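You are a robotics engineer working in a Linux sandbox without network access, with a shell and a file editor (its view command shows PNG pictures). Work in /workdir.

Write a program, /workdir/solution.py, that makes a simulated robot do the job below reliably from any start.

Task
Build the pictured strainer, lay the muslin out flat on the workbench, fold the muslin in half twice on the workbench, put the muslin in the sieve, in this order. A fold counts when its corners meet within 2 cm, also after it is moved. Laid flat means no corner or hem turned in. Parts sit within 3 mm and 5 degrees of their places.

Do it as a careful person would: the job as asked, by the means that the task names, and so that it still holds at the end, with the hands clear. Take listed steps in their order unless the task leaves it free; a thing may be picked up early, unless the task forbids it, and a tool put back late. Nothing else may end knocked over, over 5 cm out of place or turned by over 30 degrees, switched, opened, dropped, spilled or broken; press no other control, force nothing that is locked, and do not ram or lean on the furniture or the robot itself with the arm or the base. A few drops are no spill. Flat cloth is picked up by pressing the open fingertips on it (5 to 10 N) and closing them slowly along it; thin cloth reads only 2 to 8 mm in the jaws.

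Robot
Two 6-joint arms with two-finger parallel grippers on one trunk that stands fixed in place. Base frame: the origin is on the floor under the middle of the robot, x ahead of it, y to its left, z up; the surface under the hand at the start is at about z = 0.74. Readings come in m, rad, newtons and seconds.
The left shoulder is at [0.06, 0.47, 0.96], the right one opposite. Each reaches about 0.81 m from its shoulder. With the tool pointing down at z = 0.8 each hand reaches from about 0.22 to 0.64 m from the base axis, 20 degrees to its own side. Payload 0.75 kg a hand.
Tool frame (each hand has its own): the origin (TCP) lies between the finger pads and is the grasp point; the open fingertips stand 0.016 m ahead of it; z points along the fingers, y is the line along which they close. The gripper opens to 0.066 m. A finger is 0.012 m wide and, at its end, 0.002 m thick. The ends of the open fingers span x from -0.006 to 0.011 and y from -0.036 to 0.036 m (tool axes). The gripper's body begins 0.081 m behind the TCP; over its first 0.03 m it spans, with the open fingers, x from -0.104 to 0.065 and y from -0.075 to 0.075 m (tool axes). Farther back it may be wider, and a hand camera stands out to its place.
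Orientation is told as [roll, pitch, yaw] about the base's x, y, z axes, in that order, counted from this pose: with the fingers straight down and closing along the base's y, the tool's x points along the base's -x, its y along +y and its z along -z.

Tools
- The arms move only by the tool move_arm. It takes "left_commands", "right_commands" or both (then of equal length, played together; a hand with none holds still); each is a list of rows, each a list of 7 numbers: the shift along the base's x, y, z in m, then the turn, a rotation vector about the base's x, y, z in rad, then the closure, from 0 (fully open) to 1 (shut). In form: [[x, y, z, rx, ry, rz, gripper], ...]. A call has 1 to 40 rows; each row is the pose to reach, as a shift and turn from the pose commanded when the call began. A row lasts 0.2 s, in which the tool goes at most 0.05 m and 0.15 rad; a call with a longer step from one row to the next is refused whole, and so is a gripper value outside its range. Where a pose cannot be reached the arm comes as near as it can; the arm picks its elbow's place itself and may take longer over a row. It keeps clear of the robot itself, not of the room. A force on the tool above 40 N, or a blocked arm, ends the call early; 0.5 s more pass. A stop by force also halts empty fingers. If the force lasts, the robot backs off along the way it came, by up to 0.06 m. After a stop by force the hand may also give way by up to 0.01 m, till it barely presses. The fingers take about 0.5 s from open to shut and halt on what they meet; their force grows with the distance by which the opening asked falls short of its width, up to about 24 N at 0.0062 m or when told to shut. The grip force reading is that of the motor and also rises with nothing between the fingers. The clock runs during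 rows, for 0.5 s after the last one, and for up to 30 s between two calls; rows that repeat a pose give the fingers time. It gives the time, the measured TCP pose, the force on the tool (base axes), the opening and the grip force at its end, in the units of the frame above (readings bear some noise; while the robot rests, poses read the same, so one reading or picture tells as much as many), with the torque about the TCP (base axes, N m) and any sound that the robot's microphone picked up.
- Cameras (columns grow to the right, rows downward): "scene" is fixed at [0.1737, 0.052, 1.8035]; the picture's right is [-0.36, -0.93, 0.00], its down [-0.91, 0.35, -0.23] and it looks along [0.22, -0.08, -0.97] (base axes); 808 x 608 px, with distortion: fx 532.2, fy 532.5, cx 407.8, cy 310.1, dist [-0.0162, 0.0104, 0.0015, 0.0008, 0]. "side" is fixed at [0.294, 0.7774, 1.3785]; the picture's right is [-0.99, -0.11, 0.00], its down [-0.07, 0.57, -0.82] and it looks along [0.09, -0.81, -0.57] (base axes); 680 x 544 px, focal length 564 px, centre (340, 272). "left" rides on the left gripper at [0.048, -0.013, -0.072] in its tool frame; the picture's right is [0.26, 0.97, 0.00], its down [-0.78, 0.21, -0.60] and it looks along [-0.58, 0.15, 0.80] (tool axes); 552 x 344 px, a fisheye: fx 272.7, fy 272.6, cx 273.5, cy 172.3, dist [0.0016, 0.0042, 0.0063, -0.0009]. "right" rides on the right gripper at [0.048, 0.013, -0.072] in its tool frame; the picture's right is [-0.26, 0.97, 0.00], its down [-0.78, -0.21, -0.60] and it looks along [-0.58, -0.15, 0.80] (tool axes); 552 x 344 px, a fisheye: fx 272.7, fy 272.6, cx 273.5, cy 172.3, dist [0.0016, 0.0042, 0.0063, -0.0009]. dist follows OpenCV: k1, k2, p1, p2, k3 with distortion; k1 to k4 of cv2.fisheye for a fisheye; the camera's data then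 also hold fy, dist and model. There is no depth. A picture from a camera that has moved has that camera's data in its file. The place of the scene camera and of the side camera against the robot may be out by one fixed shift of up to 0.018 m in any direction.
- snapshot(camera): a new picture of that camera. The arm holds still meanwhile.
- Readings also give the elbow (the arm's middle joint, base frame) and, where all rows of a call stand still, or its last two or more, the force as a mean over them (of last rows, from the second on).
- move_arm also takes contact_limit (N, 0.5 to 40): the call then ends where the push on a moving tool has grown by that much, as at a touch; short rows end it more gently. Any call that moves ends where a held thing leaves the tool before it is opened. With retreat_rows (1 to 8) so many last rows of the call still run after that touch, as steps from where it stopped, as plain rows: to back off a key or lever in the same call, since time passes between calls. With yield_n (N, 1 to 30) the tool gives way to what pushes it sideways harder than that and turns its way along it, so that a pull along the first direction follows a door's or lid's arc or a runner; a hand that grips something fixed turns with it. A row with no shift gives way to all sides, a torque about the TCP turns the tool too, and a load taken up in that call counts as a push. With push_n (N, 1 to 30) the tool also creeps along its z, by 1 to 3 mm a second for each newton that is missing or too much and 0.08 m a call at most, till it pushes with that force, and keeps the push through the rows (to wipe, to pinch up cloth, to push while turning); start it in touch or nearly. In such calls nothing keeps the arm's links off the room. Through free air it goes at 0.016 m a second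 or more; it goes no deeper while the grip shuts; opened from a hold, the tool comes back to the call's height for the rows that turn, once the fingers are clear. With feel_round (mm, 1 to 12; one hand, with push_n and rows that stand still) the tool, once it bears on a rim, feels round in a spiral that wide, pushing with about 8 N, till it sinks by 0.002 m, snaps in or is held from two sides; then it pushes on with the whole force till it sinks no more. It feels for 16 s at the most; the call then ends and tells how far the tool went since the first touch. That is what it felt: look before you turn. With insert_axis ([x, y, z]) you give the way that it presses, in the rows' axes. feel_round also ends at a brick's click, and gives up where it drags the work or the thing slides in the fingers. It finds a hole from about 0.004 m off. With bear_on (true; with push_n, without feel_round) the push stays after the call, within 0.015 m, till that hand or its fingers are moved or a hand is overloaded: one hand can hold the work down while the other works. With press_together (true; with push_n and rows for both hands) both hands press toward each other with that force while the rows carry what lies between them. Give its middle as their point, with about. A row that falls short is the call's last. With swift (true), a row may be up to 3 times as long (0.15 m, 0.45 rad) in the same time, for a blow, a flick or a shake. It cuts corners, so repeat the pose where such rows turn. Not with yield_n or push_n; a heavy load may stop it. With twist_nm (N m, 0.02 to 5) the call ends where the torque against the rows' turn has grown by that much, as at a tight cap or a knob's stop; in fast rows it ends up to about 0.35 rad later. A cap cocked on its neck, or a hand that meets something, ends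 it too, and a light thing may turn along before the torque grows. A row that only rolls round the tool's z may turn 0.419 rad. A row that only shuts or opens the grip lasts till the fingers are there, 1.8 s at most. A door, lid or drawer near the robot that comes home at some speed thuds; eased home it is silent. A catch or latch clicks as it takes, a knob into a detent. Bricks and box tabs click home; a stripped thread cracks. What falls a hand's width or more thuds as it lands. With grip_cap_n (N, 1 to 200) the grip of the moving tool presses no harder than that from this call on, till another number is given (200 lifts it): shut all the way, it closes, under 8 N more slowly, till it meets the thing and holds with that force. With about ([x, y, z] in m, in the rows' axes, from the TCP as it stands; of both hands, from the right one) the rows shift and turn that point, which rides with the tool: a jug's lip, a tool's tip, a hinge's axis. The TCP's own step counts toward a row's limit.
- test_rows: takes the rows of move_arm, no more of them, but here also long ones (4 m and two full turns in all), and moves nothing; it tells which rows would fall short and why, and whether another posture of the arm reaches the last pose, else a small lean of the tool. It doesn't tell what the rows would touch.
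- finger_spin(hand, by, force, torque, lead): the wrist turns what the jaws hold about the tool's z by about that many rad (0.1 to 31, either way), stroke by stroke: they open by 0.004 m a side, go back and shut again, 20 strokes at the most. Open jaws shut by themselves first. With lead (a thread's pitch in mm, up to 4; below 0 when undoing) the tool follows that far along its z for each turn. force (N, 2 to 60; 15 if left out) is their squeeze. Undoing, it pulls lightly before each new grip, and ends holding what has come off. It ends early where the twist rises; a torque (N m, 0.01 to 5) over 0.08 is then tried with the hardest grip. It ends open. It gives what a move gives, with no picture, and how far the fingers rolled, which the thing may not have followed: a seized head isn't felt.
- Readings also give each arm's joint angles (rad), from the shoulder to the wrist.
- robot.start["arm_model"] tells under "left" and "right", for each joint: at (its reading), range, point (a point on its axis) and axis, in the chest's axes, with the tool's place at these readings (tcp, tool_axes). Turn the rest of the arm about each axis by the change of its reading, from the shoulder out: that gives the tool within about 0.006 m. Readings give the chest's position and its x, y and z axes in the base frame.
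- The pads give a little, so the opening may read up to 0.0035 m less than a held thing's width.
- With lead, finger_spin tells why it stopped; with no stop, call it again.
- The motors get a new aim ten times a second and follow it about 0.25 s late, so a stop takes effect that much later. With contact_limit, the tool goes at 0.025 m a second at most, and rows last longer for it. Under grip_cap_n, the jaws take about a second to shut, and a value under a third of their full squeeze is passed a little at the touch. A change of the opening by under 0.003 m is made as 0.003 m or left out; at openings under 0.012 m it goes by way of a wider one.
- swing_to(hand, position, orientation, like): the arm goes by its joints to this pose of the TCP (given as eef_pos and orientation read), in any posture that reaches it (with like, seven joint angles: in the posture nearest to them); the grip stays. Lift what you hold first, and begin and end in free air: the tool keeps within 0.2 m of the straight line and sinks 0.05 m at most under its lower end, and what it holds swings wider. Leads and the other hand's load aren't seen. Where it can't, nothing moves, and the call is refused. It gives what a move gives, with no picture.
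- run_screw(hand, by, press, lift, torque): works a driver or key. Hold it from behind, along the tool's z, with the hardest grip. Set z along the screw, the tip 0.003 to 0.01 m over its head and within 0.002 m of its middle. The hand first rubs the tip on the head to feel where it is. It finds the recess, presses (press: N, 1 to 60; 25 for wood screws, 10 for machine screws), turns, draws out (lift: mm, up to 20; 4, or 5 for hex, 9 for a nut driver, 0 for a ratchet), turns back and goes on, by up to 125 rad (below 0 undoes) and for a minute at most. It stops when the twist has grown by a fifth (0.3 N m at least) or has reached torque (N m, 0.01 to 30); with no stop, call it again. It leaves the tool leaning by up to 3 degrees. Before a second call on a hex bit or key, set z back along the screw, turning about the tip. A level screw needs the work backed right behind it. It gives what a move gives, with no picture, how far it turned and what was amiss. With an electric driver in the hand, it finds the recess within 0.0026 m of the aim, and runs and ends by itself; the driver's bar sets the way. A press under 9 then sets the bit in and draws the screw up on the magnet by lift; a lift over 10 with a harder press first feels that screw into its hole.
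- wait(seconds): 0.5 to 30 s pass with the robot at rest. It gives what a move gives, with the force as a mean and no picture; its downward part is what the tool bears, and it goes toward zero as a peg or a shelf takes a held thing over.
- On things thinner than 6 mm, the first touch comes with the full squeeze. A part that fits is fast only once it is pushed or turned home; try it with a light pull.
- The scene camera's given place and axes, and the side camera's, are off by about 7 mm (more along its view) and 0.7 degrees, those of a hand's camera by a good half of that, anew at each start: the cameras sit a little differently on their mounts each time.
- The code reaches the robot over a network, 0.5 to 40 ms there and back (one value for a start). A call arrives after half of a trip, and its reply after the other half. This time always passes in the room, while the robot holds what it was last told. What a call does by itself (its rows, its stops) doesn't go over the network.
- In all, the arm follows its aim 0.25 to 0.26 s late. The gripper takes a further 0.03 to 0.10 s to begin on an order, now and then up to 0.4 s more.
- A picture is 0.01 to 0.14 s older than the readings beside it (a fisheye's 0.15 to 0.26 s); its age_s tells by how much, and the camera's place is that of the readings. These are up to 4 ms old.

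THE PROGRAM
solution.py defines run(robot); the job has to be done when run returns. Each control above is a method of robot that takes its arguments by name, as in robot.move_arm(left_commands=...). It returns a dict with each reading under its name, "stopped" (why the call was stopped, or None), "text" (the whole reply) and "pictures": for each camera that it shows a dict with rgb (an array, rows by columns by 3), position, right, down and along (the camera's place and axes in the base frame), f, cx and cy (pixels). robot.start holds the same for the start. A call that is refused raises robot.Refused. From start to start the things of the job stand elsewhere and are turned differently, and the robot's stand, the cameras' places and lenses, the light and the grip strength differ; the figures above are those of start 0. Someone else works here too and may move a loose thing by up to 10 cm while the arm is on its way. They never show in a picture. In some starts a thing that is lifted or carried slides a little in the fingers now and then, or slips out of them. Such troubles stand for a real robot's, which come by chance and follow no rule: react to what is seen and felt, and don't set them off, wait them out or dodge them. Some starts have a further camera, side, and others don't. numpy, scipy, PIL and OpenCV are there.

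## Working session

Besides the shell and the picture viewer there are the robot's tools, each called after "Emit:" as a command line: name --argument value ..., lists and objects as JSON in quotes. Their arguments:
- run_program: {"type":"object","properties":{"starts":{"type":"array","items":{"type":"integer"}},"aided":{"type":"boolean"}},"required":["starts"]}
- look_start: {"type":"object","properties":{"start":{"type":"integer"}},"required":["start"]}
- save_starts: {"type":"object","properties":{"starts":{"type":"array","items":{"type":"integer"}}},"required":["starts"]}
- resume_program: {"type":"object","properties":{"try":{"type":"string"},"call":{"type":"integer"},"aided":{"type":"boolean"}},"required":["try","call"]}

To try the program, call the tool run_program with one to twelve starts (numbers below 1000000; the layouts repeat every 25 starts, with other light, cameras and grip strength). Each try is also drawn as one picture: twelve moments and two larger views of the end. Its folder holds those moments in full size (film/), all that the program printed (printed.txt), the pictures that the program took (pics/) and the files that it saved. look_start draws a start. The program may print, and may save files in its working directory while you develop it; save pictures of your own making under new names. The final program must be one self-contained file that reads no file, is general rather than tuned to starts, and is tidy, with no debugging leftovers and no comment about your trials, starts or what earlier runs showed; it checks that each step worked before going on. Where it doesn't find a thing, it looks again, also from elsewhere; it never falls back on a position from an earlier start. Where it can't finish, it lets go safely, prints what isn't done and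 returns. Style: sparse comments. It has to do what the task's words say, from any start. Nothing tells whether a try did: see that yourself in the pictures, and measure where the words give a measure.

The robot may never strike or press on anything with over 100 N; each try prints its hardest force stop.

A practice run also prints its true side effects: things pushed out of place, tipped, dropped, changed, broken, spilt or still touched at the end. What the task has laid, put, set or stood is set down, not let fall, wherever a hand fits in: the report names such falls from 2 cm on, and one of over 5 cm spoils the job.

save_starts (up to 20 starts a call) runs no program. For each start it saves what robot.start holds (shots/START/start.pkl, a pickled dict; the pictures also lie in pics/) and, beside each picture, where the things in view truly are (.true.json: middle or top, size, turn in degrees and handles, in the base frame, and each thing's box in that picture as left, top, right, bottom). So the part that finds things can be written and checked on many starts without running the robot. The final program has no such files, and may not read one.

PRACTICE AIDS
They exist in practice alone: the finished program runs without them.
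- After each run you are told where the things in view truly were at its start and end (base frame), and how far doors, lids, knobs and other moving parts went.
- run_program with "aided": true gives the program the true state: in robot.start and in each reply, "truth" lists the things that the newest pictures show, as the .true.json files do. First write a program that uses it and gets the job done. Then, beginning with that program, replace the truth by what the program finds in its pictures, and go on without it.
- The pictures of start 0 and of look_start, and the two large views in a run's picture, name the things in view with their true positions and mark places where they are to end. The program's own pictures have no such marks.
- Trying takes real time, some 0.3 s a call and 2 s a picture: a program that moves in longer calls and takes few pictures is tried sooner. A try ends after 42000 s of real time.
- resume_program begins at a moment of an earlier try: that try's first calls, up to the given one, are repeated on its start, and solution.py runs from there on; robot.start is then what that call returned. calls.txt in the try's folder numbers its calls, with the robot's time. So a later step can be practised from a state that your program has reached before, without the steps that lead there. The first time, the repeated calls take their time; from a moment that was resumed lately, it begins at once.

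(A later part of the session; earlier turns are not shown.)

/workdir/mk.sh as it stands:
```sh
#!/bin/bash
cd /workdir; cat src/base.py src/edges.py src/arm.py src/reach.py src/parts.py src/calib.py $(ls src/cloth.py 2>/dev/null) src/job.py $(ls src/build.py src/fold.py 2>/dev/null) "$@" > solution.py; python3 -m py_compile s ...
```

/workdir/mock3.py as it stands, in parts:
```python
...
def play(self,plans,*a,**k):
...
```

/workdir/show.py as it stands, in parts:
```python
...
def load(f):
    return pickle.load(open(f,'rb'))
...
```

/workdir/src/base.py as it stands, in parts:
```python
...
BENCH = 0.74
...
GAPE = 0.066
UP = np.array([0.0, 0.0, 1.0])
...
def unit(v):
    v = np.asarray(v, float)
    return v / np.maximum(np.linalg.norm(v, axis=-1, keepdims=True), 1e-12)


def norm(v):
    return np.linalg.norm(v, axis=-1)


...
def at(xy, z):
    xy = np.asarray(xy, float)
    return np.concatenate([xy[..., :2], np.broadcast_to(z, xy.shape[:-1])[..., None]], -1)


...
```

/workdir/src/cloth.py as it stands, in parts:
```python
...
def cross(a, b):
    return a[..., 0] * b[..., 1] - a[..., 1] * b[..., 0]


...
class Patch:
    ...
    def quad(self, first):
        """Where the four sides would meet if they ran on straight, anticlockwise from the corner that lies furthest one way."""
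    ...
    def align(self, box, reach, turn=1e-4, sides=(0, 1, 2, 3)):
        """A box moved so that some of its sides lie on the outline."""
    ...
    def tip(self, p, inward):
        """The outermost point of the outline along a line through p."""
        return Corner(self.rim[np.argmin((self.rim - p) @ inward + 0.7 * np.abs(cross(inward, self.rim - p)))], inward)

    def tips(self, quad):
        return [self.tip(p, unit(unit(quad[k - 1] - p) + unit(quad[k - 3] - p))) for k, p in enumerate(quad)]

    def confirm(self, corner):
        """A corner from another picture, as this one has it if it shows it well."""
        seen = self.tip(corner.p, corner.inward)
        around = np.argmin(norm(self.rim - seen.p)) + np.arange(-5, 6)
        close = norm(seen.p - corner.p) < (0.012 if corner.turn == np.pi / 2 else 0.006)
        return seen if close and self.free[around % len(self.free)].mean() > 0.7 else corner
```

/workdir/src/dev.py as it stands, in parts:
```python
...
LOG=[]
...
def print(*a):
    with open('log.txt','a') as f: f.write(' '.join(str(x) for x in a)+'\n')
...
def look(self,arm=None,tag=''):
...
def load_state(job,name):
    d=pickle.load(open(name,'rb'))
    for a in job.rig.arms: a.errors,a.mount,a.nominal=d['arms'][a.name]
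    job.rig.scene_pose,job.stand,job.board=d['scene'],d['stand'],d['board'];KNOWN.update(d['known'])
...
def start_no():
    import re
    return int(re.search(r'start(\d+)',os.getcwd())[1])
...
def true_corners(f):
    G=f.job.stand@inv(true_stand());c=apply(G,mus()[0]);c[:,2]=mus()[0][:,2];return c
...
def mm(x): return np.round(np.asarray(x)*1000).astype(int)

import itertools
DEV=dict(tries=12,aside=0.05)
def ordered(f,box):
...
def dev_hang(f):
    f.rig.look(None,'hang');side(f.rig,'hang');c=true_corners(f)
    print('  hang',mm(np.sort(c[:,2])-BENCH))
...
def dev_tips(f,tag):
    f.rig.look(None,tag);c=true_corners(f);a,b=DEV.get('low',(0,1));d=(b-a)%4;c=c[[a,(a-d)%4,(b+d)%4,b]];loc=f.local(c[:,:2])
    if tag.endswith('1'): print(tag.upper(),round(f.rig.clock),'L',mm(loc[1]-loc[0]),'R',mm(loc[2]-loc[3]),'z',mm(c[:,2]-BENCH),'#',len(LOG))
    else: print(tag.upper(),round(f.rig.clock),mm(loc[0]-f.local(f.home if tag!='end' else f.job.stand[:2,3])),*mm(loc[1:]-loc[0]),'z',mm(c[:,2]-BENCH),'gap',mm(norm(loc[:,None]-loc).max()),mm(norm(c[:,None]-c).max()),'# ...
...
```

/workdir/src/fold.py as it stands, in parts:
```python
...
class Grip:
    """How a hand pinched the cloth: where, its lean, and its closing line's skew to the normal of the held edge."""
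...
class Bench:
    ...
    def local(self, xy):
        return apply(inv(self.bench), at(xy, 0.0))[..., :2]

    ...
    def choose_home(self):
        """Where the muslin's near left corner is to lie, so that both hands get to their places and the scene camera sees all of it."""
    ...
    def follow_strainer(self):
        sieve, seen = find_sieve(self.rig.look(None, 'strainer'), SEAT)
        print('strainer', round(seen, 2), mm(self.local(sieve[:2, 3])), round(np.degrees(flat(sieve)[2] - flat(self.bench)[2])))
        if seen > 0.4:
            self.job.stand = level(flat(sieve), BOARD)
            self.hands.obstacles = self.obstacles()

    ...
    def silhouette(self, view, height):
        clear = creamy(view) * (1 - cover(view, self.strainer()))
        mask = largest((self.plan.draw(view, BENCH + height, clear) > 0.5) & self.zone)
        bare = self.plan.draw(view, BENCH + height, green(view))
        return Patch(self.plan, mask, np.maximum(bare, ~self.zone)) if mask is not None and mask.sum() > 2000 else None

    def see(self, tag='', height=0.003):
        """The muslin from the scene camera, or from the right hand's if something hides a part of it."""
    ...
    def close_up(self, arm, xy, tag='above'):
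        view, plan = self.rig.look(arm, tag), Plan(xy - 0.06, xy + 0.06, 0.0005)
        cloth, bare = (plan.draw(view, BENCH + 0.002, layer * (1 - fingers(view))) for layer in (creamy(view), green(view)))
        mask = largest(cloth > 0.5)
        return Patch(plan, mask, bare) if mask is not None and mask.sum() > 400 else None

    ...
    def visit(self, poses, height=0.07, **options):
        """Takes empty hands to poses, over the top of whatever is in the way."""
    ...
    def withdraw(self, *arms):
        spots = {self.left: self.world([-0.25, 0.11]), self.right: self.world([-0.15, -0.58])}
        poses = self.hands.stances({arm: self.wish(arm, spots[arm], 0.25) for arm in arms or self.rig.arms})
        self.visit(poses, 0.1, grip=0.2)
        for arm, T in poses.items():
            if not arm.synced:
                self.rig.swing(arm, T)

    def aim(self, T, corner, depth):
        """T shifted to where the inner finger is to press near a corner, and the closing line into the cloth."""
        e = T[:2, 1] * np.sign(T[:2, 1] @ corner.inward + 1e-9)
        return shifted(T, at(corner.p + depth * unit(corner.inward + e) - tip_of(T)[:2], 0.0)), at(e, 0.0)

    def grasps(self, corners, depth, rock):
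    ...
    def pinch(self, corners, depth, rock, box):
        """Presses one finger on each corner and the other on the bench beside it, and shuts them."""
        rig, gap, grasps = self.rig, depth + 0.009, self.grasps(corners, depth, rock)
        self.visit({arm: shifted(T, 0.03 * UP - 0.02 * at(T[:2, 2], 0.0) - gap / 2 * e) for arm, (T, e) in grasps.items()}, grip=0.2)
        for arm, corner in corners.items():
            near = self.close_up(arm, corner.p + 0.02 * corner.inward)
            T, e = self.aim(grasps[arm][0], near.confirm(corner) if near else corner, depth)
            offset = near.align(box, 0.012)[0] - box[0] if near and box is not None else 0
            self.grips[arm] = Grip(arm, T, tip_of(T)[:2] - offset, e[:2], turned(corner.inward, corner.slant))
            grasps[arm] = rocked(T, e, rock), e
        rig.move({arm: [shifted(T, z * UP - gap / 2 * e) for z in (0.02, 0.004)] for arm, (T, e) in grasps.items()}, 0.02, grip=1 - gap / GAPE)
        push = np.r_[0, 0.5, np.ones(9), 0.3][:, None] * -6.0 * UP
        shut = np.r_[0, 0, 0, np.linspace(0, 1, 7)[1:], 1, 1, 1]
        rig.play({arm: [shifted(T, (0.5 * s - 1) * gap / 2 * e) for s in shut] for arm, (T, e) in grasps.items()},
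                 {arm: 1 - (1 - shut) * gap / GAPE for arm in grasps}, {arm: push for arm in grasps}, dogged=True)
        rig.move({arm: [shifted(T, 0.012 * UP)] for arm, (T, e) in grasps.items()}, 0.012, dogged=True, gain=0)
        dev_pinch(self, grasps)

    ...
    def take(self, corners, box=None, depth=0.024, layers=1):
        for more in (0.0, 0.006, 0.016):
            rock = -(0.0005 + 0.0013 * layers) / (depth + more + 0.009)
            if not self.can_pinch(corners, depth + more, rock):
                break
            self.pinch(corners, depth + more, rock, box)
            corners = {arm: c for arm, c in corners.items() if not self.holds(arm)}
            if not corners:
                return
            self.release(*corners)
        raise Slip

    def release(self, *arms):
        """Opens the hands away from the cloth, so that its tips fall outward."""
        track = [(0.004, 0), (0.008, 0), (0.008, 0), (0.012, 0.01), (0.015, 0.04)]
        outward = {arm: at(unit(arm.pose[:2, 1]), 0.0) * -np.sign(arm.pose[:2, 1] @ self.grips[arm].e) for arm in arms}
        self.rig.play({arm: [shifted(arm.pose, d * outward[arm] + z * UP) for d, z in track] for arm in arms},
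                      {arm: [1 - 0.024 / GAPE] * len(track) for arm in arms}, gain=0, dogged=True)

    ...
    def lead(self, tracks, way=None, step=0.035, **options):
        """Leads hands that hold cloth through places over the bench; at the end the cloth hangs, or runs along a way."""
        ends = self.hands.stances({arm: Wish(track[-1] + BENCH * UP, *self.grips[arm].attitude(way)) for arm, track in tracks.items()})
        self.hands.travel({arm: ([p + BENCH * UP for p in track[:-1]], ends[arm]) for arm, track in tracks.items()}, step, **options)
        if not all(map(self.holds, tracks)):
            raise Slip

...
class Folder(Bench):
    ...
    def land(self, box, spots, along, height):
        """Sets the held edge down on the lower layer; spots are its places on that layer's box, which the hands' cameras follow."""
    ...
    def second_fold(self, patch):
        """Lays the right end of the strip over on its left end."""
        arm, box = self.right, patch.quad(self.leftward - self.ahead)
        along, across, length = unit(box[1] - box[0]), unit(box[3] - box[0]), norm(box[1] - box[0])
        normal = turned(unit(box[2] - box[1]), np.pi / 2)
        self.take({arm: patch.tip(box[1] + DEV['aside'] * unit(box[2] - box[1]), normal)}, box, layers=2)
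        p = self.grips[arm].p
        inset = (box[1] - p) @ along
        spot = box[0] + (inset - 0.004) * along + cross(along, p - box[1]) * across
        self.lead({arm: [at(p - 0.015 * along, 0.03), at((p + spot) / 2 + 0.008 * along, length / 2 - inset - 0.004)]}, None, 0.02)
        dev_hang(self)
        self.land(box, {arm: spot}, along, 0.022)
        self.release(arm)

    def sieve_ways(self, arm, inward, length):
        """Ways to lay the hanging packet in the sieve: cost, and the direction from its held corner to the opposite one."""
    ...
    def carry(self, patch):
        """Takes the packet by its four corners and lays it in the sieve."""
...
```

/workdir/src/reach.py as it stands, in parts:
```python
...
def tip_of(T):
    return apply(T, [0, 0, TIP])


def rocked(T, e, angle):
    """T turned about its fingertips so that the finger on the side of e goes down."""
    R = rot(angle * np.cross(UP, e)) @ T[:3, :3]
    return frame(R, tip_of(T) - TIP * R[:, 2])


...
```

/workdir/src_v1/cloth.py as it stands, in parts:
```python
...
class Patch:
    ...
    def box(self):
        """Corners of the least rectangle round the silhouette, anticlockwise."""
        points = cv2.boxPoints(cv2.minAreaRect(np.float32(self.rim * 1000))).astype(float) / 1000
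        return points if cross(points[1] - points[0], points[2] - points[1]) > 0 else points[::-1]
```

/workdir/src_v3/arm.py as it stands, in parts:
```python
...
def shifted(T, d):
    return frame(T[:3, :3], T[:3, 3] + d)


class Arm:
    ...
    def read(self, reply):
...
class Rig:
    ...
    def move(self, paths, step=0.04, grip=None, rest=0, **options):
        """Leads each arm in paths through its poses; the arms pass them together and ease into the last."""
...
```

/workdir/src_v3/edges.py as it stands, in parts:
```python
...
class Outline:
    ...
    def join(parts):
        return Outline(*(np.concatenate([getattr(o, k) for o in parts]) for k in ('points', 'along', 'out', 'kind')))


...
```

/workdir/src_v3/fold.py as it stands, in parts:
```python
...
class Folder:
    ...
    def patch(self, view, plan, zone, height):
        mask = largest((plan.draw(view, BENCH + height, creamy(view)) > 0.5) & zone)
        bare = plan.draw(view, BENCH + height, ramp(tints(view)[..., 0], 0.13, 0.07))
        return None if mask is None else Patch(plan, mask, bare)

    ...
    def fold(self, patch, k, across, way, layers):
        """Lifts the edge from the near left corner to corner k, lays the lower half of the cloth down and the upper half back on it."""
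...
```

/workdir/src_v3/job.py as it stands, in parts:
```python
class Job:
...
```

View /workdir/v/a.png

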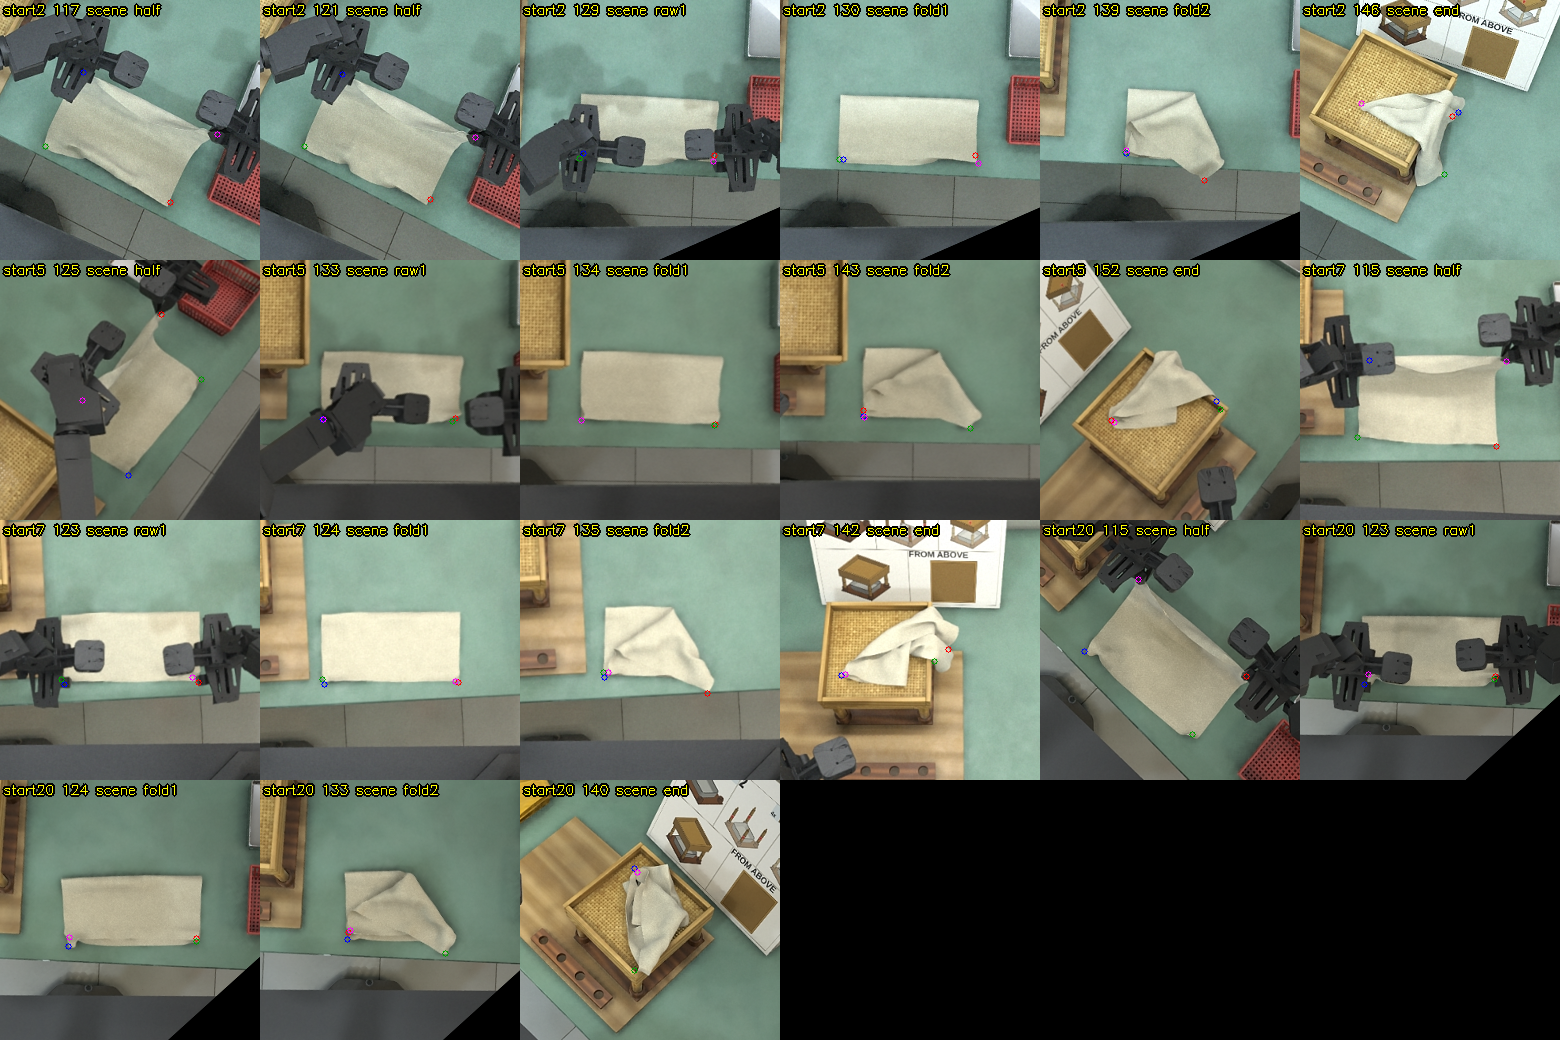

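```bash
cd /workdir; for s in 0 1 2 4 5 7 14 20; do echo "== $s"; grep -E "STOP|SHORT|pinch" runs/031_start$s/log.txt | awk '/STOP/{printf "[S %s %s] ", $3,$5 $6 $7 $8; next} /SHORT/{printf "[sh %s] ", $4; next} {gsub(/ s-?[0-9]+/,""); gsub(/ # [0-9]+/,""); gsub(/ *pinch /,""); printf "%s; ", $0}' | sed 's/<[a-z_<]*//g' | cut -c1-700; echo; done; sed -n 1,3p runs/031_start5/calls.txt | cut -c1-200; grep -n "42[0-2]\.[0-9]" runs/031_start5/calls.txt | cut -c1-160
```

```text
== 0
l1.8 t11 r2.2 t31; l2.2 t9 r1.8 t20; [sh left] [sh left] [sh left] [S pinch row2(righthand):] l1.8 t13 r1.8 t5; [S pinch row3(righthand):] l1.4 t10 r0.0 t30; [S pinch row6(righthand):] r1.8 t7; [S pinch row6(righthand):] l1.8 t9 r1.8 t10; 

== 1
l2.3 t19 r2.6 t41; l2.0 t19 r1.7 t10; [S pinch row6(righthand):] l1.0 t4 r0.0 t32; l0.0 t34 r1.7 t12; l3.0 t13; [S pinch row7(righthand):] l2.3 t15 r2.0 t12; [S pinch row6(righthand):] l1.0 t19 r2.0 t11; l2.0 t16; [S pinch row5(righthand):] l1.7 t6 r1.7 t12; [S lead row13(lefthand):] l2.3 t19 r3.0 t11; 

== 2
l1.6 t12 r1.6 t12; l1.9 t8 r1.6 t19; [S pinch row9(righthand):] l1.9 t13 r1.6 t19; [S pinch row6(righthand):] r1.6 t34; [S pinch row5(lefthand):] l1.1 t6; 

== 4
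l0.0 t18 r1.9 t18; l1.4 t9; l1.7 t20 r1.9 t6; [S pinch row6(righthand):] [S pinch row2(righthand):] l1.9 t6 r0.0 t21; r1.7 t10; l1.7 t6 r1.9 t13; l1.9 t20 r1.7 t11; l2.4 t20 r2.2 t8; l1.7 t22 r1.7 t14; [S lead row7(lefthand):] l2.2 t24 r1.2 t22; 

== 5
[S pinch row8(lefthand):] l1.4 t11 r1.8 t32; [S pinch row7(lefthand):] [S pinch row3(lefthand):] l0.0 t30 r1.6 t7; [S pinch row6(lefthand):] [S pinch row3(lefthand):] l0.0 t39; [S pinch row6(lefthand):] [S pinch row3(lefthand):] [S pinch row3(lefthand):] l0.0 t46; [sh left] [sh right] [sh right] [sh right] [sh right] [sh left] l1.8 t10 r2.0 t10; l1.4 t11 r0.0 t31; r1.6 t6; l1.6 t16 r1.8 t8; r1.1 t21; [S pinch row7(lefthand):] l0.0 t16; [S pinch row7(lefthand):] l1.8 t3; 

== 7
l1.6 t3 r2.0 t23; [S pinch row2(righthand):] l1.8 t19 r0.0 t33; r1.3 t34; l1.8 t14 r1.8 t5; [S pinch row5(righthand):] l1.8 t23 r1.6 t14; [S pinch row7(righthand):] r0.7 t21; [S pinch row8(righthand):] r1.6 t30; l1.8 t14; 

== 14
l1.9 t12 r1.5 t30; [S pinch row2(lefthand):] l0.8 t74 r3.8 t28; l1.9 t50; [S pinch row6(righthand):] l1.5 t17 r10.6 t10; l0.0 t17 r2.7 t10; l1.5 t20; l1.5 t16 r1.5 t13; l0.0 t33 r1.5 t10; [S pinch row2(lefthand):] l0.0 t32; l1.9 t13; [S pinch row6(righthand):] r0.0 t39; [S pinch row7(righthand):] r1.9 t34; [S pinch row5(lefthand):] l1.5 t8; l1.5 t4 r1.5 t61; [S pinch row6(righthand):] l2.3 t14 r1.5 t22; l1.9 t10 r1.9 t18; [S pinch row6(righthand):] l2.3 t10 r1.9 t6; [S pinch row7(lefthand):] [S pinch row4(lefthand):] l1.9 t12 r1.9 t9; 

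== 20
l2.3 t21 r2.3 t65; l1.8 t11 r2.1 t6; [S pinch row5(righthand):] [S pinch row2(righthand):] l1.6 t6 r0.0 t25; r1.6 t8; [S pinch row7(righthand):] l1.6 t8 r2.3 t11; r1.6 t31; [S pinch row7(lefthand):] l2.1 t4; 

1 2.3 s swing_to
2 4.5 s swing_to
3 4.5 s snapshot
323:323 421.2 s move_arm
324:324 421.2 s snapshot
325:325 421.2 s snapshot
```

```bash
cd /workdir; cat raw.py | head -20; python3 raw.py 4 0.7 031_start5 136 137 139 140 111 112 113 114; python3 - <<'E'
import pickle
for k in (137,):
    n,tag,pic,T=pickle.load(open(f'/workdir/runs/031_start5/snap{k:03d}.pkl','rb'))
    print([t for t in T if t['name']=='muslin'])
E
```

```text
import sys
from devlib import *
# raw.py cols scale run k k k ... [run k ...]
cols=int(sys.argv[1]);sc=float(sys.argv[2]);ims=[];lab=[]
for a in sys.argv[3:]:
    if '_' in a: run=a;continue
    v=vw(run,int(a));im=v.rgb[...,::-1].copy();m=muslin(v.truth)
    if v.cam in('left','right'): im=im[::-1,::-1].copy()
    elif m:
        u=v.project(np.array(m['centre']));x,y=int(np.clip(u[0]-138,0,v.w-276)),int(np.clip(u[1]-86,0,v.h-172))
        if v.cam=='side': x,y=int(np.clip(u[0]-184,0,v.w-368)),int(np.clip(u[1]-115,0,v.h-230));im=cv2.resize(im[y:y+230,x:x+368],(552,344),interpolation=cv2.INTER_CUBIC)
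        else: im=cv2.resize(im[y:y+172,x:x+276],(552,344),interpolation=cv2.INTER_CUBIC)
    else: im=cv2.resize(im,(552,344))
    ims.append(im);lab.append(f'{run[4:]} {a} {v.cam} {v.tag}')
sheet(ims,cols,'/workdir/v/a.png',sc,lab)
[{'name': 'muslin', 'centre': [0.364, -0.152, 0.744], 'corners': [[0.304, -0.018, 0.741], [0.299, -0.266, 0.75], [0.42, -0.294, 0.749], [0.436, -0.019, 0.75]], 'top_z': 0.767, 'own_corners': [[0.307, -0.267, 0.743], [0.299, -0.266, 0.75], [0.304, -0.018, 0.741], [0.304, -0.02, 0.752]], 'lies_open': 0.48}]
```

View /workdir/v/a.png

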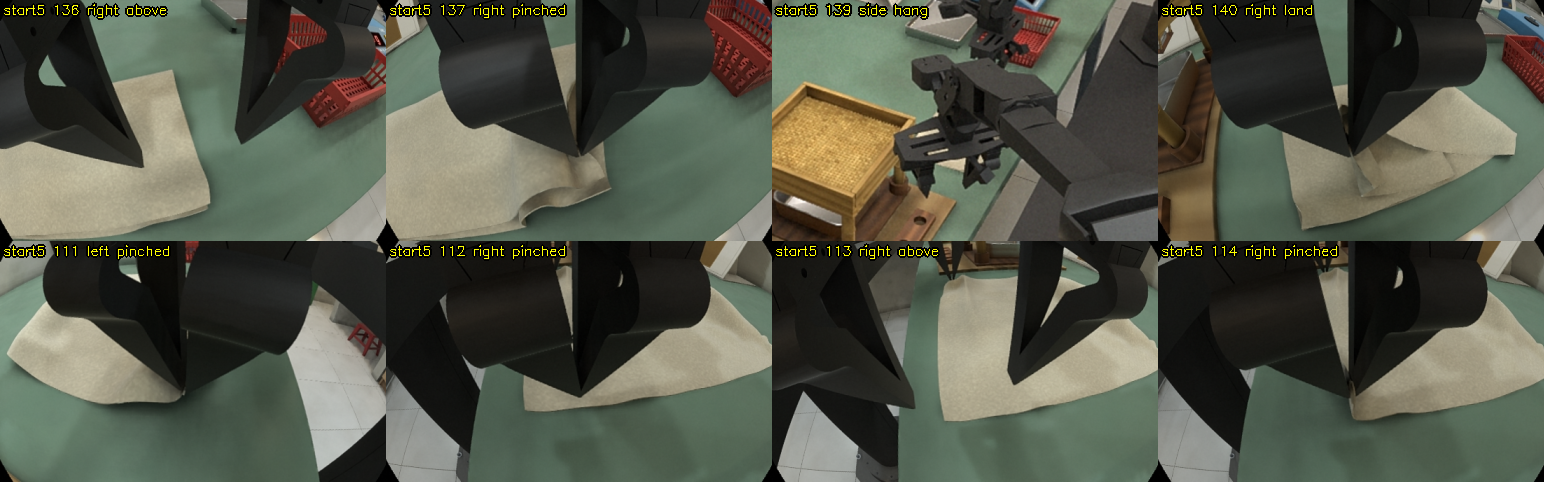

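```bash
cd /workdir; cp -r src src_v4
for s in 2 5 7 20 14; do python3 - <<E
import re
t=[float(l.split()[1]) for l in open('/workdir/runs/031_start$s/log.txt') if l.startswith('FOLD1')][0]
L=[l.split() for l in open('/workdir/runs/031_start$s/calls.txt')]
print($s,[(l[0],l[1],l[3]) for l in L if abs(float(l[1])-t)<0.6])
E
done
cat > src/exp19.py <<'E'

def resumed(robot,run='031'):
    job=Job(robot);load_state(job,f'/workdir/runs/{run}_start{start_no()}/built.pkl')
    f=Folder(job);job.rig.clock=0
    f.follow_strainer();f.home=f.choose_home();f.withdraw()
    return f
def trial(f,arm,corner,name,depth,gap,rock,follow,force,n=6):
    rig=f.rig;T,e=f.grasps({arm:corner},depth,rock)[arm]
    f.visit({arm:shifted(T,0.03*UP-0.02*at(T[:2,2],0.0)-gap/2*e)},grip=0.2)
    near=f.close_up(arm,corner.p+0.02*corner.inward);corner=near.confirm(corner) if near else corner
    T,e=f.aim(T,corner,depth);f.grips[arm]=Grip(arm,T,tip_of(T)[:2],e[:2],corner.inward);T=rocked(T,e,rock)
    rig.move({arm:[shifted(T,z*UP-gap/2*e) for z in (0.02,0.004)]},0.02,grip=1-gap/GAPE)
    push=np.r_[0,0.5,np.ones(n+3),0.3][:,None]*-force*UP
    shut=np.r_[0,0,0,np.linspace(0,1,n+1)[1:],1,1,1]
    rig.play({arm:[shifted(T,(follow*s-1)*gap/2*e) for s in shut]},{arm:1-(1-shut)*gap/GAPE},{arm:push},dogged=True)
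    c=shifted(T,(follow-1)*gap/2*e)
    rig.move({arm:[shifted(c,0.012*UP),shifted(c,0.04*UP+0.02*e)]},0.012,dogged=True,gain=0)
    near=f.close_up(arm,corner.p,'lifted');z=true_corners(f);k=np.argsort(norm(z-arm.tip))[:2]
    print('trial',name,arm.name[0],round(arm.width*1000,1),'near tips',mm(norm(z[k]-arm.tip)),'z',mm(z[k,2]-BENCH),'#',len(LOG))
    rig.move({arm:[shifted(c,0.008*UP)]},0.012);f.release(arm)
DESIGNS=dict(A=(0.028,0.024,0.0,0.0,7),A2=(0.036,0.032,0.0,0.0,7),A3=(0.028,0.024,0.0,0.0,12),B=(0.024,0.033,-0.055,0.5,6),C=(0.024,0.028,-0.08,-1.0,5))
def run(robot):
    f=resumed(robot);patch=f.see('strip',0.005);box=patch.quad(f.leftward-f.ahead)
    along,across=unit(box[1]-box[0]),unit(box[3]-box[0])
    places=[(f.right,patch.tip(box[1]+0.04*across,-along),'A'),(f.left,patch.tips(box)[0],'A2'),(f.right,patch.tip(box[0]+0.08*along,across),'A3'),(f.right,patch.tip(box[0]+0.14*along,across),'C'),(f.right,patch.tip(box[0]+0.2*along,across),'A2')]
    for arm,c,name in places:
        try:
            if name!='A': c=f.see('strip',0.005).tip(c.p,c.inward)
            trial(f,arm,c,name,*DESIGNS[name])
        except Failure as e: print('FAIL',name,e)
        f.withdraw(arm)
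    f.see('strip')
E
./mk.sh src/dev.py src/exp19.py
```

```text
2 [('288', '376.0', 'swing_to'), ('289', '376.1', 'snapshot'), ('290', '376.1', 'snapshot')]
5 [('323', '421.2', 'move_arm'), ('324', '421.2', 'snapshot'), ('325', '421.2', 'snapshot')]
7 [('290', '421.6', 'swing_to'), ('291', '422.3', 'swing_to'), ('292', '422.4', 'snapshot'), ('293', '422.4', 'snapshot')]
20 [('282', '377.6', 'swing_to'), ('283', '378.4', 'swing_to'), ('284', '378.4', 'snapshot'), ('285', '378.5', 'snapshot')]
14 [('365', '468.9', 'swing_to'), ('366', '468.9', 'snapshot'), ('367', '468.9', 'snapshot')]
```

Emit:
resume_program --try "031_start5" --call 323 --aided true

```text
start 5: the program crashed; ended at 421 s after 0 calls; force stops 8, the hardest at 53 N; side effects: none; picture: runs/032_start5/film.png
truly, at the start (base frame, m): bamboo leg middle [0.338, 0.324, 0.81], turned 89.0 degrees; bamboo leg middle [0.336, 0.264, 0.81], turned 89.0 degrees; bamboo leg middle [0.335, 0.204, 0.81], turned 89.0 degrees; bamboo leg middle [0.334, 0.144, 0.81], turned 89.0 degrees; sieve middle [0.551, 0.4, 0.772], turned 178.0 degrees; muslin middle [0.461, -0.12, 0.76], its own corners [[0.552, -0.113, 0.741], [0.5, -0.052, 0.741], [0.399, -0.062, 0.741], [0.477, -0.2, 0.741]], 21% lying open; workbench top [0.599, -0.096, 0.74], turned 89.0 degrees; sieve top [0.551, 0.4, 0.772], turned -2.0 degrees; drip stand middle [0.495, 0.171, 0.771], turned -91.0 degrees; parts board middle [0.462, 0.292, 0.75], turned -91.0 degrees; basket middle [0.374, -0.462, 0.765], turned -91.0 degrees
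truly, at the end (base frame, m): bamboo leg middle [0.577, 0.085, 0.816], turned 138.0 degrees; bamboo leg middle [0.58, 0.261, 0.816], turned 114.0 degrees; bamboo leg middle [0.401, 0.088, 0.816], turned 51.0 degrees; bamboo leg middle [0.404, 0.264, 0.816], turned 108.0 degrees; sieve middle [0.491, 0.174, 0.883], turned 179.0 degrees; muslin middle [0.366, -0.146, 0.742], its own corners [[0.298, -0.277, 0.746], [0.295, -0.274, 0.747], [0.306, -0.009, 0.741], [0.306, -0.009, 0.75]], 51% lying open; workbench top [0.599, -0.096, 0.74], turned 89.0 degrees; sieve top [0.491, 0.174, 0.883], turned 89.0 degrees; basket middle [0.374, -0.462, 0.765], turned -91.0 degrees; parts board middle [0.462, 0.292, 0.75], turned -91.0 degrees; steel platter middle [0.549, -0.465, 0.752], turned -91.0 degrees; drip stand middle [0.491, 0.174, 0.771], turned -91.0 degrees; small balance middle [0.482, -0.679, 0.772], turned -91.0 degrees; yellow key middle [0.403, -0.727, 0.773], slid to -0.0 (shut 0.0, open 0.002)
truly, parts that move: yellow key slides from 0 (shut) to 2 (open) mm: -0 at the start, -0 to -0 on the way, -0 at the end
Traceback (most recent call last):
  File "solution.py", line 2267, in run
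    f=resumed(robot);patch=f.see('strip',0.005);box=patch.quad(f.leftward-f.ahead)
  File "solution.py", line 2247, in resumed
    job=Job(robot);load_state(job,f'/workdir/runs/{run}_start{start_no()}/built.pkl')
  File "solution.py", line 1268, in __init__
    self.rig = Rig(robot)
               ~~~^^^^^^^
  File "solution.py", line 517, in __init__
    self.left, self.right = self.arms = Arm('left', robot.start), Arm('right', robot.start)
                                        ~~~^^^^^^^^^^^^^^^^^^^^^
  File "solution.py", line 377, in __init__
    self.mount = self.nominal = inv(self.pose) @ View(start['pictures'][name]).pose
                                                      ~~~~~~~~~~~~~~~~~^^^^^^
KeyError: 'left'
```

```bash
cd /workdir; ls -dt runs/* | head -2; cat $(ls -dt runs/* | head -1)/log.txt | cut -c1-120
```

```text
runs/032_start5
runs/031_start14cat: runs/032_start5/log.txt: No such file or directory
```

```bash
cd /workdir; python3 - <<'E'
s=open('src/exp19.py').read()
a=s.index('def resumed');b=s.index('def trial')
new='''def resumed(robot,run='031'):
    old=pickle.load(open(f'/workdir/shots/{start_no()%25}/start.pkl','rb'))
    robot.start['pictures']=old['pictures']
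    for k in old: robot.start.setdefault(k,old[k])
    job=Job(robot);load_state(job,f'/workdir/runs/{run}_start{start_no()}/built.pkl')
    f=Folder(job);job.rig.clock=0
    f.follow_strainer();f.home=f.choose_home();f.withdraw()
    return f
'''
open('src/exp19.py','w').write(s[:a]+s[b:]);open('src/dev.py','a').write(new)
E
./mk.sh src/dev.py src/exp19.py
```

```text
(no output)
```

Emit:
resume_program --try "031_start5" --call 323 --aided true

```text
start 5: the program ran to its end; ended at 518 s after 55 calls; force stops 0; side effects: none; picture: runs/033_start5/film.png
truly, at the start (base frame, m): bamboo leg middle [0.338, 0.324, 0.81], turned 89.0 degrees; bamboo leg middle [0.336, 0.264, 0.81], turned 89.0 degrees; bamboo leg middle [0.335, 0.204, 0.81], turned 89.0 degrees; bamboo leg middle [0.334, 0.144, 0.81], turned 89.0 degrees; sieve middle [0.551, 0.4, 0.772], turned 178.0 degrees; muslin middle [0.461, -0.12, 0.76], its own corners [[0.552, -0.113, 0.741], [0.5, -0.052, 0.741], [0.399, -0.062, 0.741], [0.477, -0.2, 0.741]], 21% lying open; workbench top [0.599, -0.096, 0.74], turned 89.0 degrees; sieve top [0.551, 0.4, 0.772], turned -2.0 degrees; drip stand middle [0.495, 0.171, 0.771], turned -91.0 degrees; parts board middle [0.462, 0.292, 0.75], turned -91.0 degrees; basket middle [0.374, -0.462, 0.765], turned -91.0 degrees
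truly, at the end (base frame, m): bamboo leg middle [0.58, 0.261, 0.816], turned 114.0 degrees; bamboo leg middle [0.401, 0.088, 0.816], turned 51.0 degrees; bamboo leg middle [0.404, 0.264, 0.816], turned 108.0 degrees; sieve middle [0.491, 0.174, 0.883], turned 179.0 degrees; muslin middle [0.33, -0.139, 0.743], its own corners [[0.264, -0.26, 0.748], [0.262, -0.26, 0.748], [0.272, -0.007, 0.741], [0.28, -0.029, 0.742]], 48% lying open; workbench top [0.599, -0.096, 0.74], turned 89.0 degrees; sieve top [0.491, 0.174, 0.883], turned 89.0 degrees; basket middle [0.374, -0.462, 0.765], turned -91.0 degrees; parts board middle [0.462, 0.292, 0.75], turned -91.0 degrees; steel platter middle [0.549, -0.465, 0.752], turned -91.0 degrees; drip stand middle [0.491, 0.174, 0.771], turned -91.0 degrees; small balance middle [0.482, -0.679, 0.772], turned -91.0 degrees; yellow key middle [0.403, -0.727, 0.773], slid to -0.0 (shut 0.0, open 0.002)
truly, parts that move: yellow key slides from 0 (shut) to 2 (open) mm: -0 at the start, -0 to -0 on the way, -0 at the end
```

```bash
cd /workdir; ls -dt runs/* | head -1; cat $(ls -dt runs/* | head -1)/log.txt | cut -c1-120
```

```text
runs/033_start5
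strainer 0.56 [-3  1] 1
trial A r 1.8 near tips [29 52] z [45 10] # 4
trial A2 l 1.4 near tips [11 60] z [38  1] # 7
trial A3 r 2.2 near tips [35 87] z [35  1] # 10
trial C r 1.6 near tips [115 117] z [7 2] # 13
trial A2 r 1.3 near tips [60 74] z [60 10] # 16
```

```bash
cd /workdir; python3 raw.py 3 0.9 033_start5 4 7 10 13 16 17
```

```text
(no output)
```

View /workdir/v/a.png

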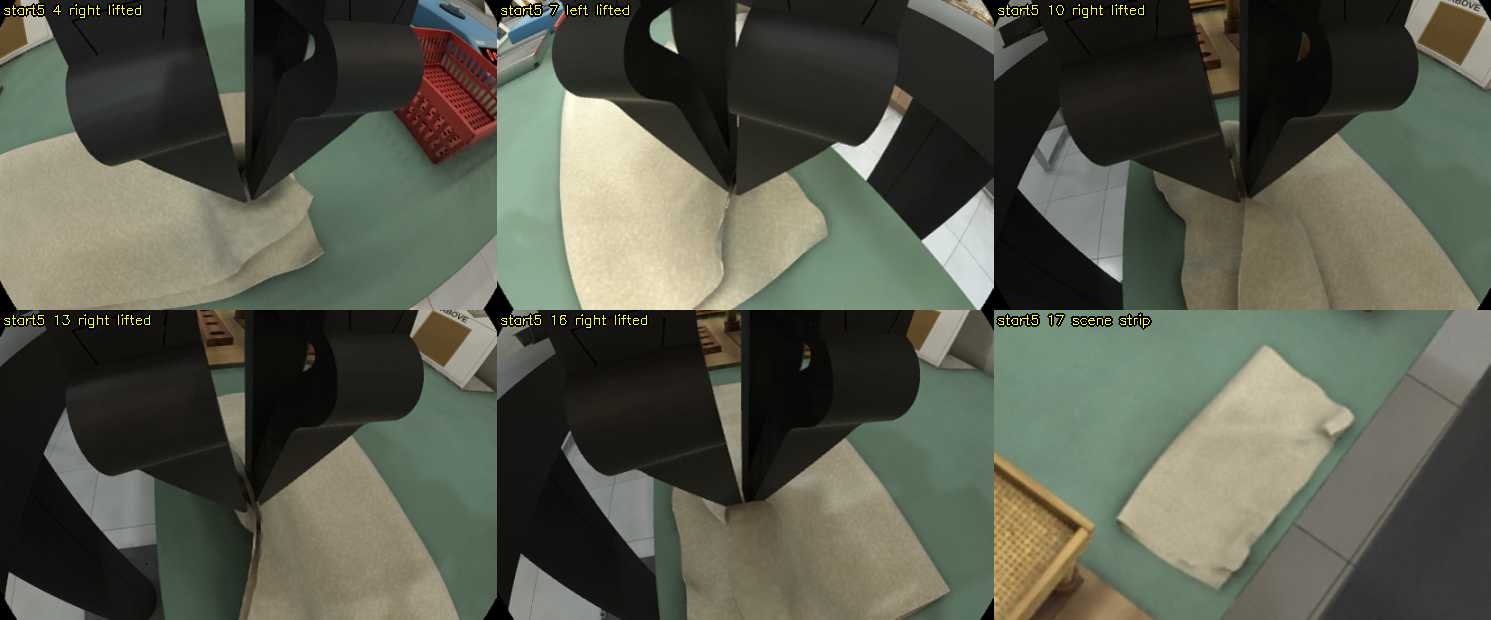

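```bash
cd /workdir; python3 - <<'E'
s=open('src/fold.py').read()
s=s.replace('''rig, gap, grasps = self.rig, depth + 0.009, self.grasps(corners, depth, rock)''','''rig, gap, grasps = self.rig, depth + DEV['out'], self.grasps(corners, depth, rock)''')
s=s.replace("[:, None] * -6.0 * UP","[:, None] * -DEV['force'] * UP")
s=s.replace("shifted(T, (0.5 * s - 1) * gap / 2 * e)","shifted(T, (DEV['follow'] * s - 1) * gap / 2 * e)")
s=s.replace("[shifted(T, 0.012 * UP)] for arm, (T, e) in grasps.items()}, 0.012, dogged","[shifted(T, 0.012 * UP + (DEV['follow'] - 1) * gap / 2 * e)] for arm, (T, e) in grasps.items()}, 0.012, dogged")
s=s.replace("rock = -(0.0005 + 0.0013 * layers) / (depth + more + 0.009)","rock = -DEV['rock'] / (depth + more + DEV['out'])")
old=s[s.index("        spot = box[0] + (inset - 0.004)"):s.index("        self.release(arm)\n\n    def sieve_ways")]
new='''        spot = (inset - 0.004) * along + cross(along, p - box[1]) * across
        p, box = p + 0.02 * along, box + 0.02 * along
        self.lead({arm: [at(p - 0.015 * along, 0.03), at((p + box[0] + spot) / 2 + 0.008 * along, length / 2 - inset - 0.004)]}, None, 0.02)
        dev_hang(self)
        seen = self.silhouette(self.rig.look(None, 'half'), 0.003)
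        stub = box[[0, 0, 3, 3]] + [[0], [0.1], [0.1], [0]] * along
        stub = seen.align(stub, 0.025, 0.04, (2, 3, 0)) if seen else stub
        print('  stub', mm(self.local(stub[0]) - self.local(box[0])))
        self.land(stub, {arm: stub[0] + spot}, along, 0.022)
'''
s=s.replace(old,new)
open('src/fold.py','w').write(s)
d=open('src/dev.py').read()
d=d.replace("DEV=dict(tries=12,aside=0.05)","DEV=dict(tries=12,aside=0.05,out=0.004,force=5,follow=-1,rock=0.0022)")
open('src/dev.py','w').write(d)
E
cat > src/exp20.py <<'E'

def run(robot):
    f=resumed(robot);patch=f.see('strip',0.005);c=true_corners(f);left=np.argsort(-c[:,1]);a=min(left[:2],key=lambda k:c[k,2])
    DEV['low']=[int(a),int([k for k in left[2:] if (k-a)%2][0])];DEV['aside']=0.045
    try:
        f.second_fold(patch);f.withdraw();dev_tips(f,'fold2')
        f.carry(f.see("packet",0.008));f.withdraw();dev_tips(f,'end')
    except Exception as e:
        import traceback;print('FAIL',repr(e),f.hands.why,[(x.name,x.lineno) for x in traceback.extract_tb(e.__traceback__)])
E
./mk.sh src/dev.py src/exp20.py; cat > last.sh <<'E'
#!/bin/bash
d=$(ls -dt /workdir/runs/* | head -1); echo $d $(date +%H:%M); cut -c1-170 $d/log.txt | sed -E 's/ +/ /g'
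E
chmod +x last.sh
```

```text
(no output)
```

Emit:
resume_program --try "031_start5" --call 323 --aided true

```text
start 5: the program ran to its end; ended at 469 s after 40 calls; force stops 0; side effects: none; picture: runs/034_start5/film.png
truly, at the start (base frame, m): bamboo leg middle [0.338, 0.324, 0.81], turned 89.0 degrees; bamboo leg middle [0.336, 0.264, 0.81], turned 89.0 degrees; bamboo leg middle [0.335, 0.204, 0.81], turned 89.0 degrees; bamboo leg middle [0.334, 0.144, 0.81], turned 89.0 degrees; sieve middle [0.551, 0.4, 0.772], turned 178.0 degrees; muslin middle [0.461, -0.12, 0.76], its own corners [[0.552, -0.113, 0.741], [0.5, -0.052, 0.741], [0.399, -0.062, 0.741], [0.477, -0.2, 0.741]], 21% lying open; workbench top [0.599, -0.096, 0.74], turned 89.0 degrees; sieve top [0.551, 0.4, 0.772], turned -2.0 degrees; drip stand middle [0.495, 0.171, 0.771], turned -91.0 degrees; parts board middle [0.462, 0.292, 0.75], turned -91.0 degrees; basket middle [0.374, -0.462, 0.765], turned -91.0 degrees
truly, at the end (base frame, m): bamboo leg middle [0.58, 0.261, 0.816], turned 114.0 degrees; bamboo leg middle [0.401, 0.088, 0.816], turned 51.0 degrees; bamboo leg middle [0.404, 0.264, 0.816], turned 108.0 degrees; sieve middle [0.491, 0.174, 0.883], turned 179.0 degrees; muslin middle [0.439, 0.159, 0.883], its own corners [[0.551, 0.234, 0.907], [0.526, 0.246, 0.884], [0.373, 0.181, 0.805], [0.381, 0.204, 0.824]], 35% lying open; workbench top [0.599, -0.096, 0.74], turned 89.0 degrees; sieve top [0.491, 0.174, 0.883], turned 89.0 degrees; basket middle [0.374, -0.462, 0.765], turned -91.0 degrees; parts board middle [0.462, 0.292, 0.75], turned -91.0 degrees; steel platter middle [0.549, -0.465, 0.752], turned -91.0 degrees; drip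 stand middle [0.491, 0.174, 0.771], turned -91.0 degrees; small balance middle [0.482, -0.679, 0.772], turned -91.0 degrees; yellow key middle [0.403, -0.727, 0.773], slid to -0.0 (shut 0.0, open 0.002)
truly, parts that move: yellow key slides from 0 (shut) to 2 (open) mm: -0 at the start, -0 to -0 on the way, -0 at the end
```

```bash
cd /workdir; ./last.sh; python3 raw.py 4 0.7 034_start5 3 4 6 7 8 10 11 14 15 16 17 18
```

```text
/workdir/runs/034_start5 00:53
strainer 0.56 [-3 1] 1
 pinch r1.8 t29 s0 # 4
 hang [ 1 6 117 129]
 stub [-4 -1]
 land [9 2]
 land [2 1]
 land [2 1]
FOLD2 443 [ 17 -19] [-11 -18] [ 5 16] [-11 -11] z [1 1 4 1] gap 38 38 # 11
strainer 0.58 [-3 1] 1
 pinch l1.4 t14 s-0 # 15
 carry left [-0.7 -0.7]
 hang [105 125 360 368]
END 469 [-118 4] [ 7 23] [176 58] [151 69] z [ 65 84 167 144] gap 186 212 # 18
```

View /workdir/v/a.png

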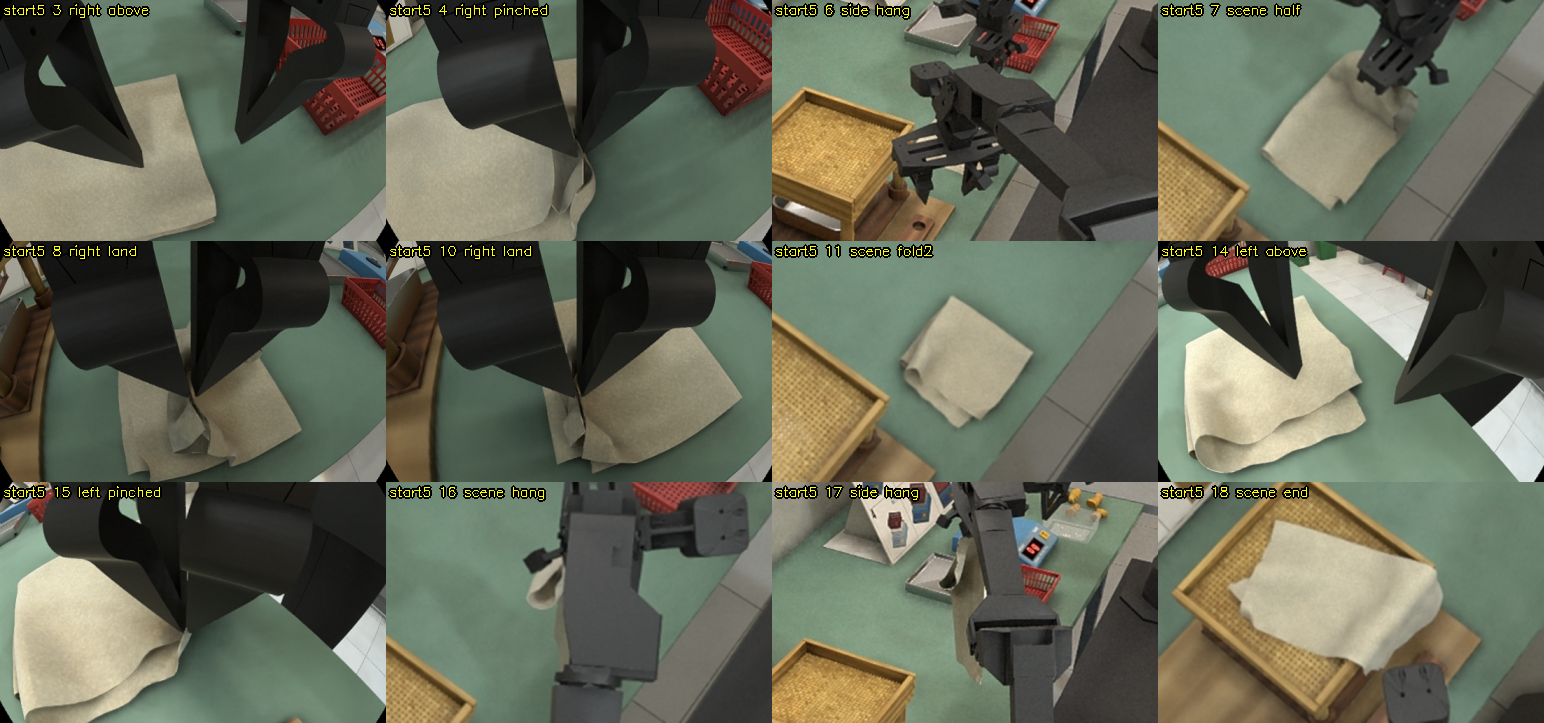

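```bash
cd /workdir; cat > tr.py <<'E'
import sys,pickle,numpy as np
run=sys.argv[1];ref=None
for k in range(int(sys.argv[2]),int(sys.argv[3])+1):
    try: n,tag,pic,T=pickle.load(open(f'/workdir/runs/{run}/snap{k:03d}.pkl','rb'))
    except FileNotFoundError: break
    m=[t for t in T if t['name']=='muslin']
    if not m or n=='side': continue
    c=np.array(m[0]['own_corners'])
    if ref is None: ref=c*[1,1,0]+[0,0,.74]
    print(k,n[0],tag,*[','.join(str(int(round(x*1000))) for x in p) for p in c-ref],sep=' ')
E
python3 tr.py 034_start5 2 15; python3 tr.py 033_start5 11 14
```

```text
2 s strip 0,0,6 0,0,7 0,0,1 0,0,10
3 r above 0,0,6 0,0,7 0,0,1 0,0,10
4 r pinched 9,-3,32 9,-3,33 3,-16,1 -7,-33,6
5 s hang 10,112,129 4,100,117 3,-16,1 -7,-32,6
7 s half 10,112,129 4,100,117 3,-16,1 -7,-32,6
8 r land 12,192,75 6,191,68 3,-16,1 -7,-32,6
9 r land 23,220,49 17,223,42 3,-16,1 -7,-32,6
10 r land 16,235,39 10,237,28 3,-15,1 -8,-32,1
11 s fold2 17,270,4 4,240,1 4,-14,1 -8,-32,1
12 s packet 17,270,4 4,240,1 4,-14,1 -8,-32,1
13 s strainer 17,270,4 4,240,1 4,-14,1 -8,-32,1
14 l above 17,270,4 4,240,1 4,-14,1 -8,-32,1
15 l pinched 13,272,22 -13,263,18 -12,4,1 -27,-14,1
11 s strip 0,0,4 0,0,9 0,0,1 0,0,2
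12 r above 0,0,4 0,0,9 0,0,1 0,0,2
13 r lifted -36,16,6 -29,15,7 -5,7,1 -6,5,2
14 s strip -35,3,7 -30,4,8 -5,7,1 -6,6,2
```

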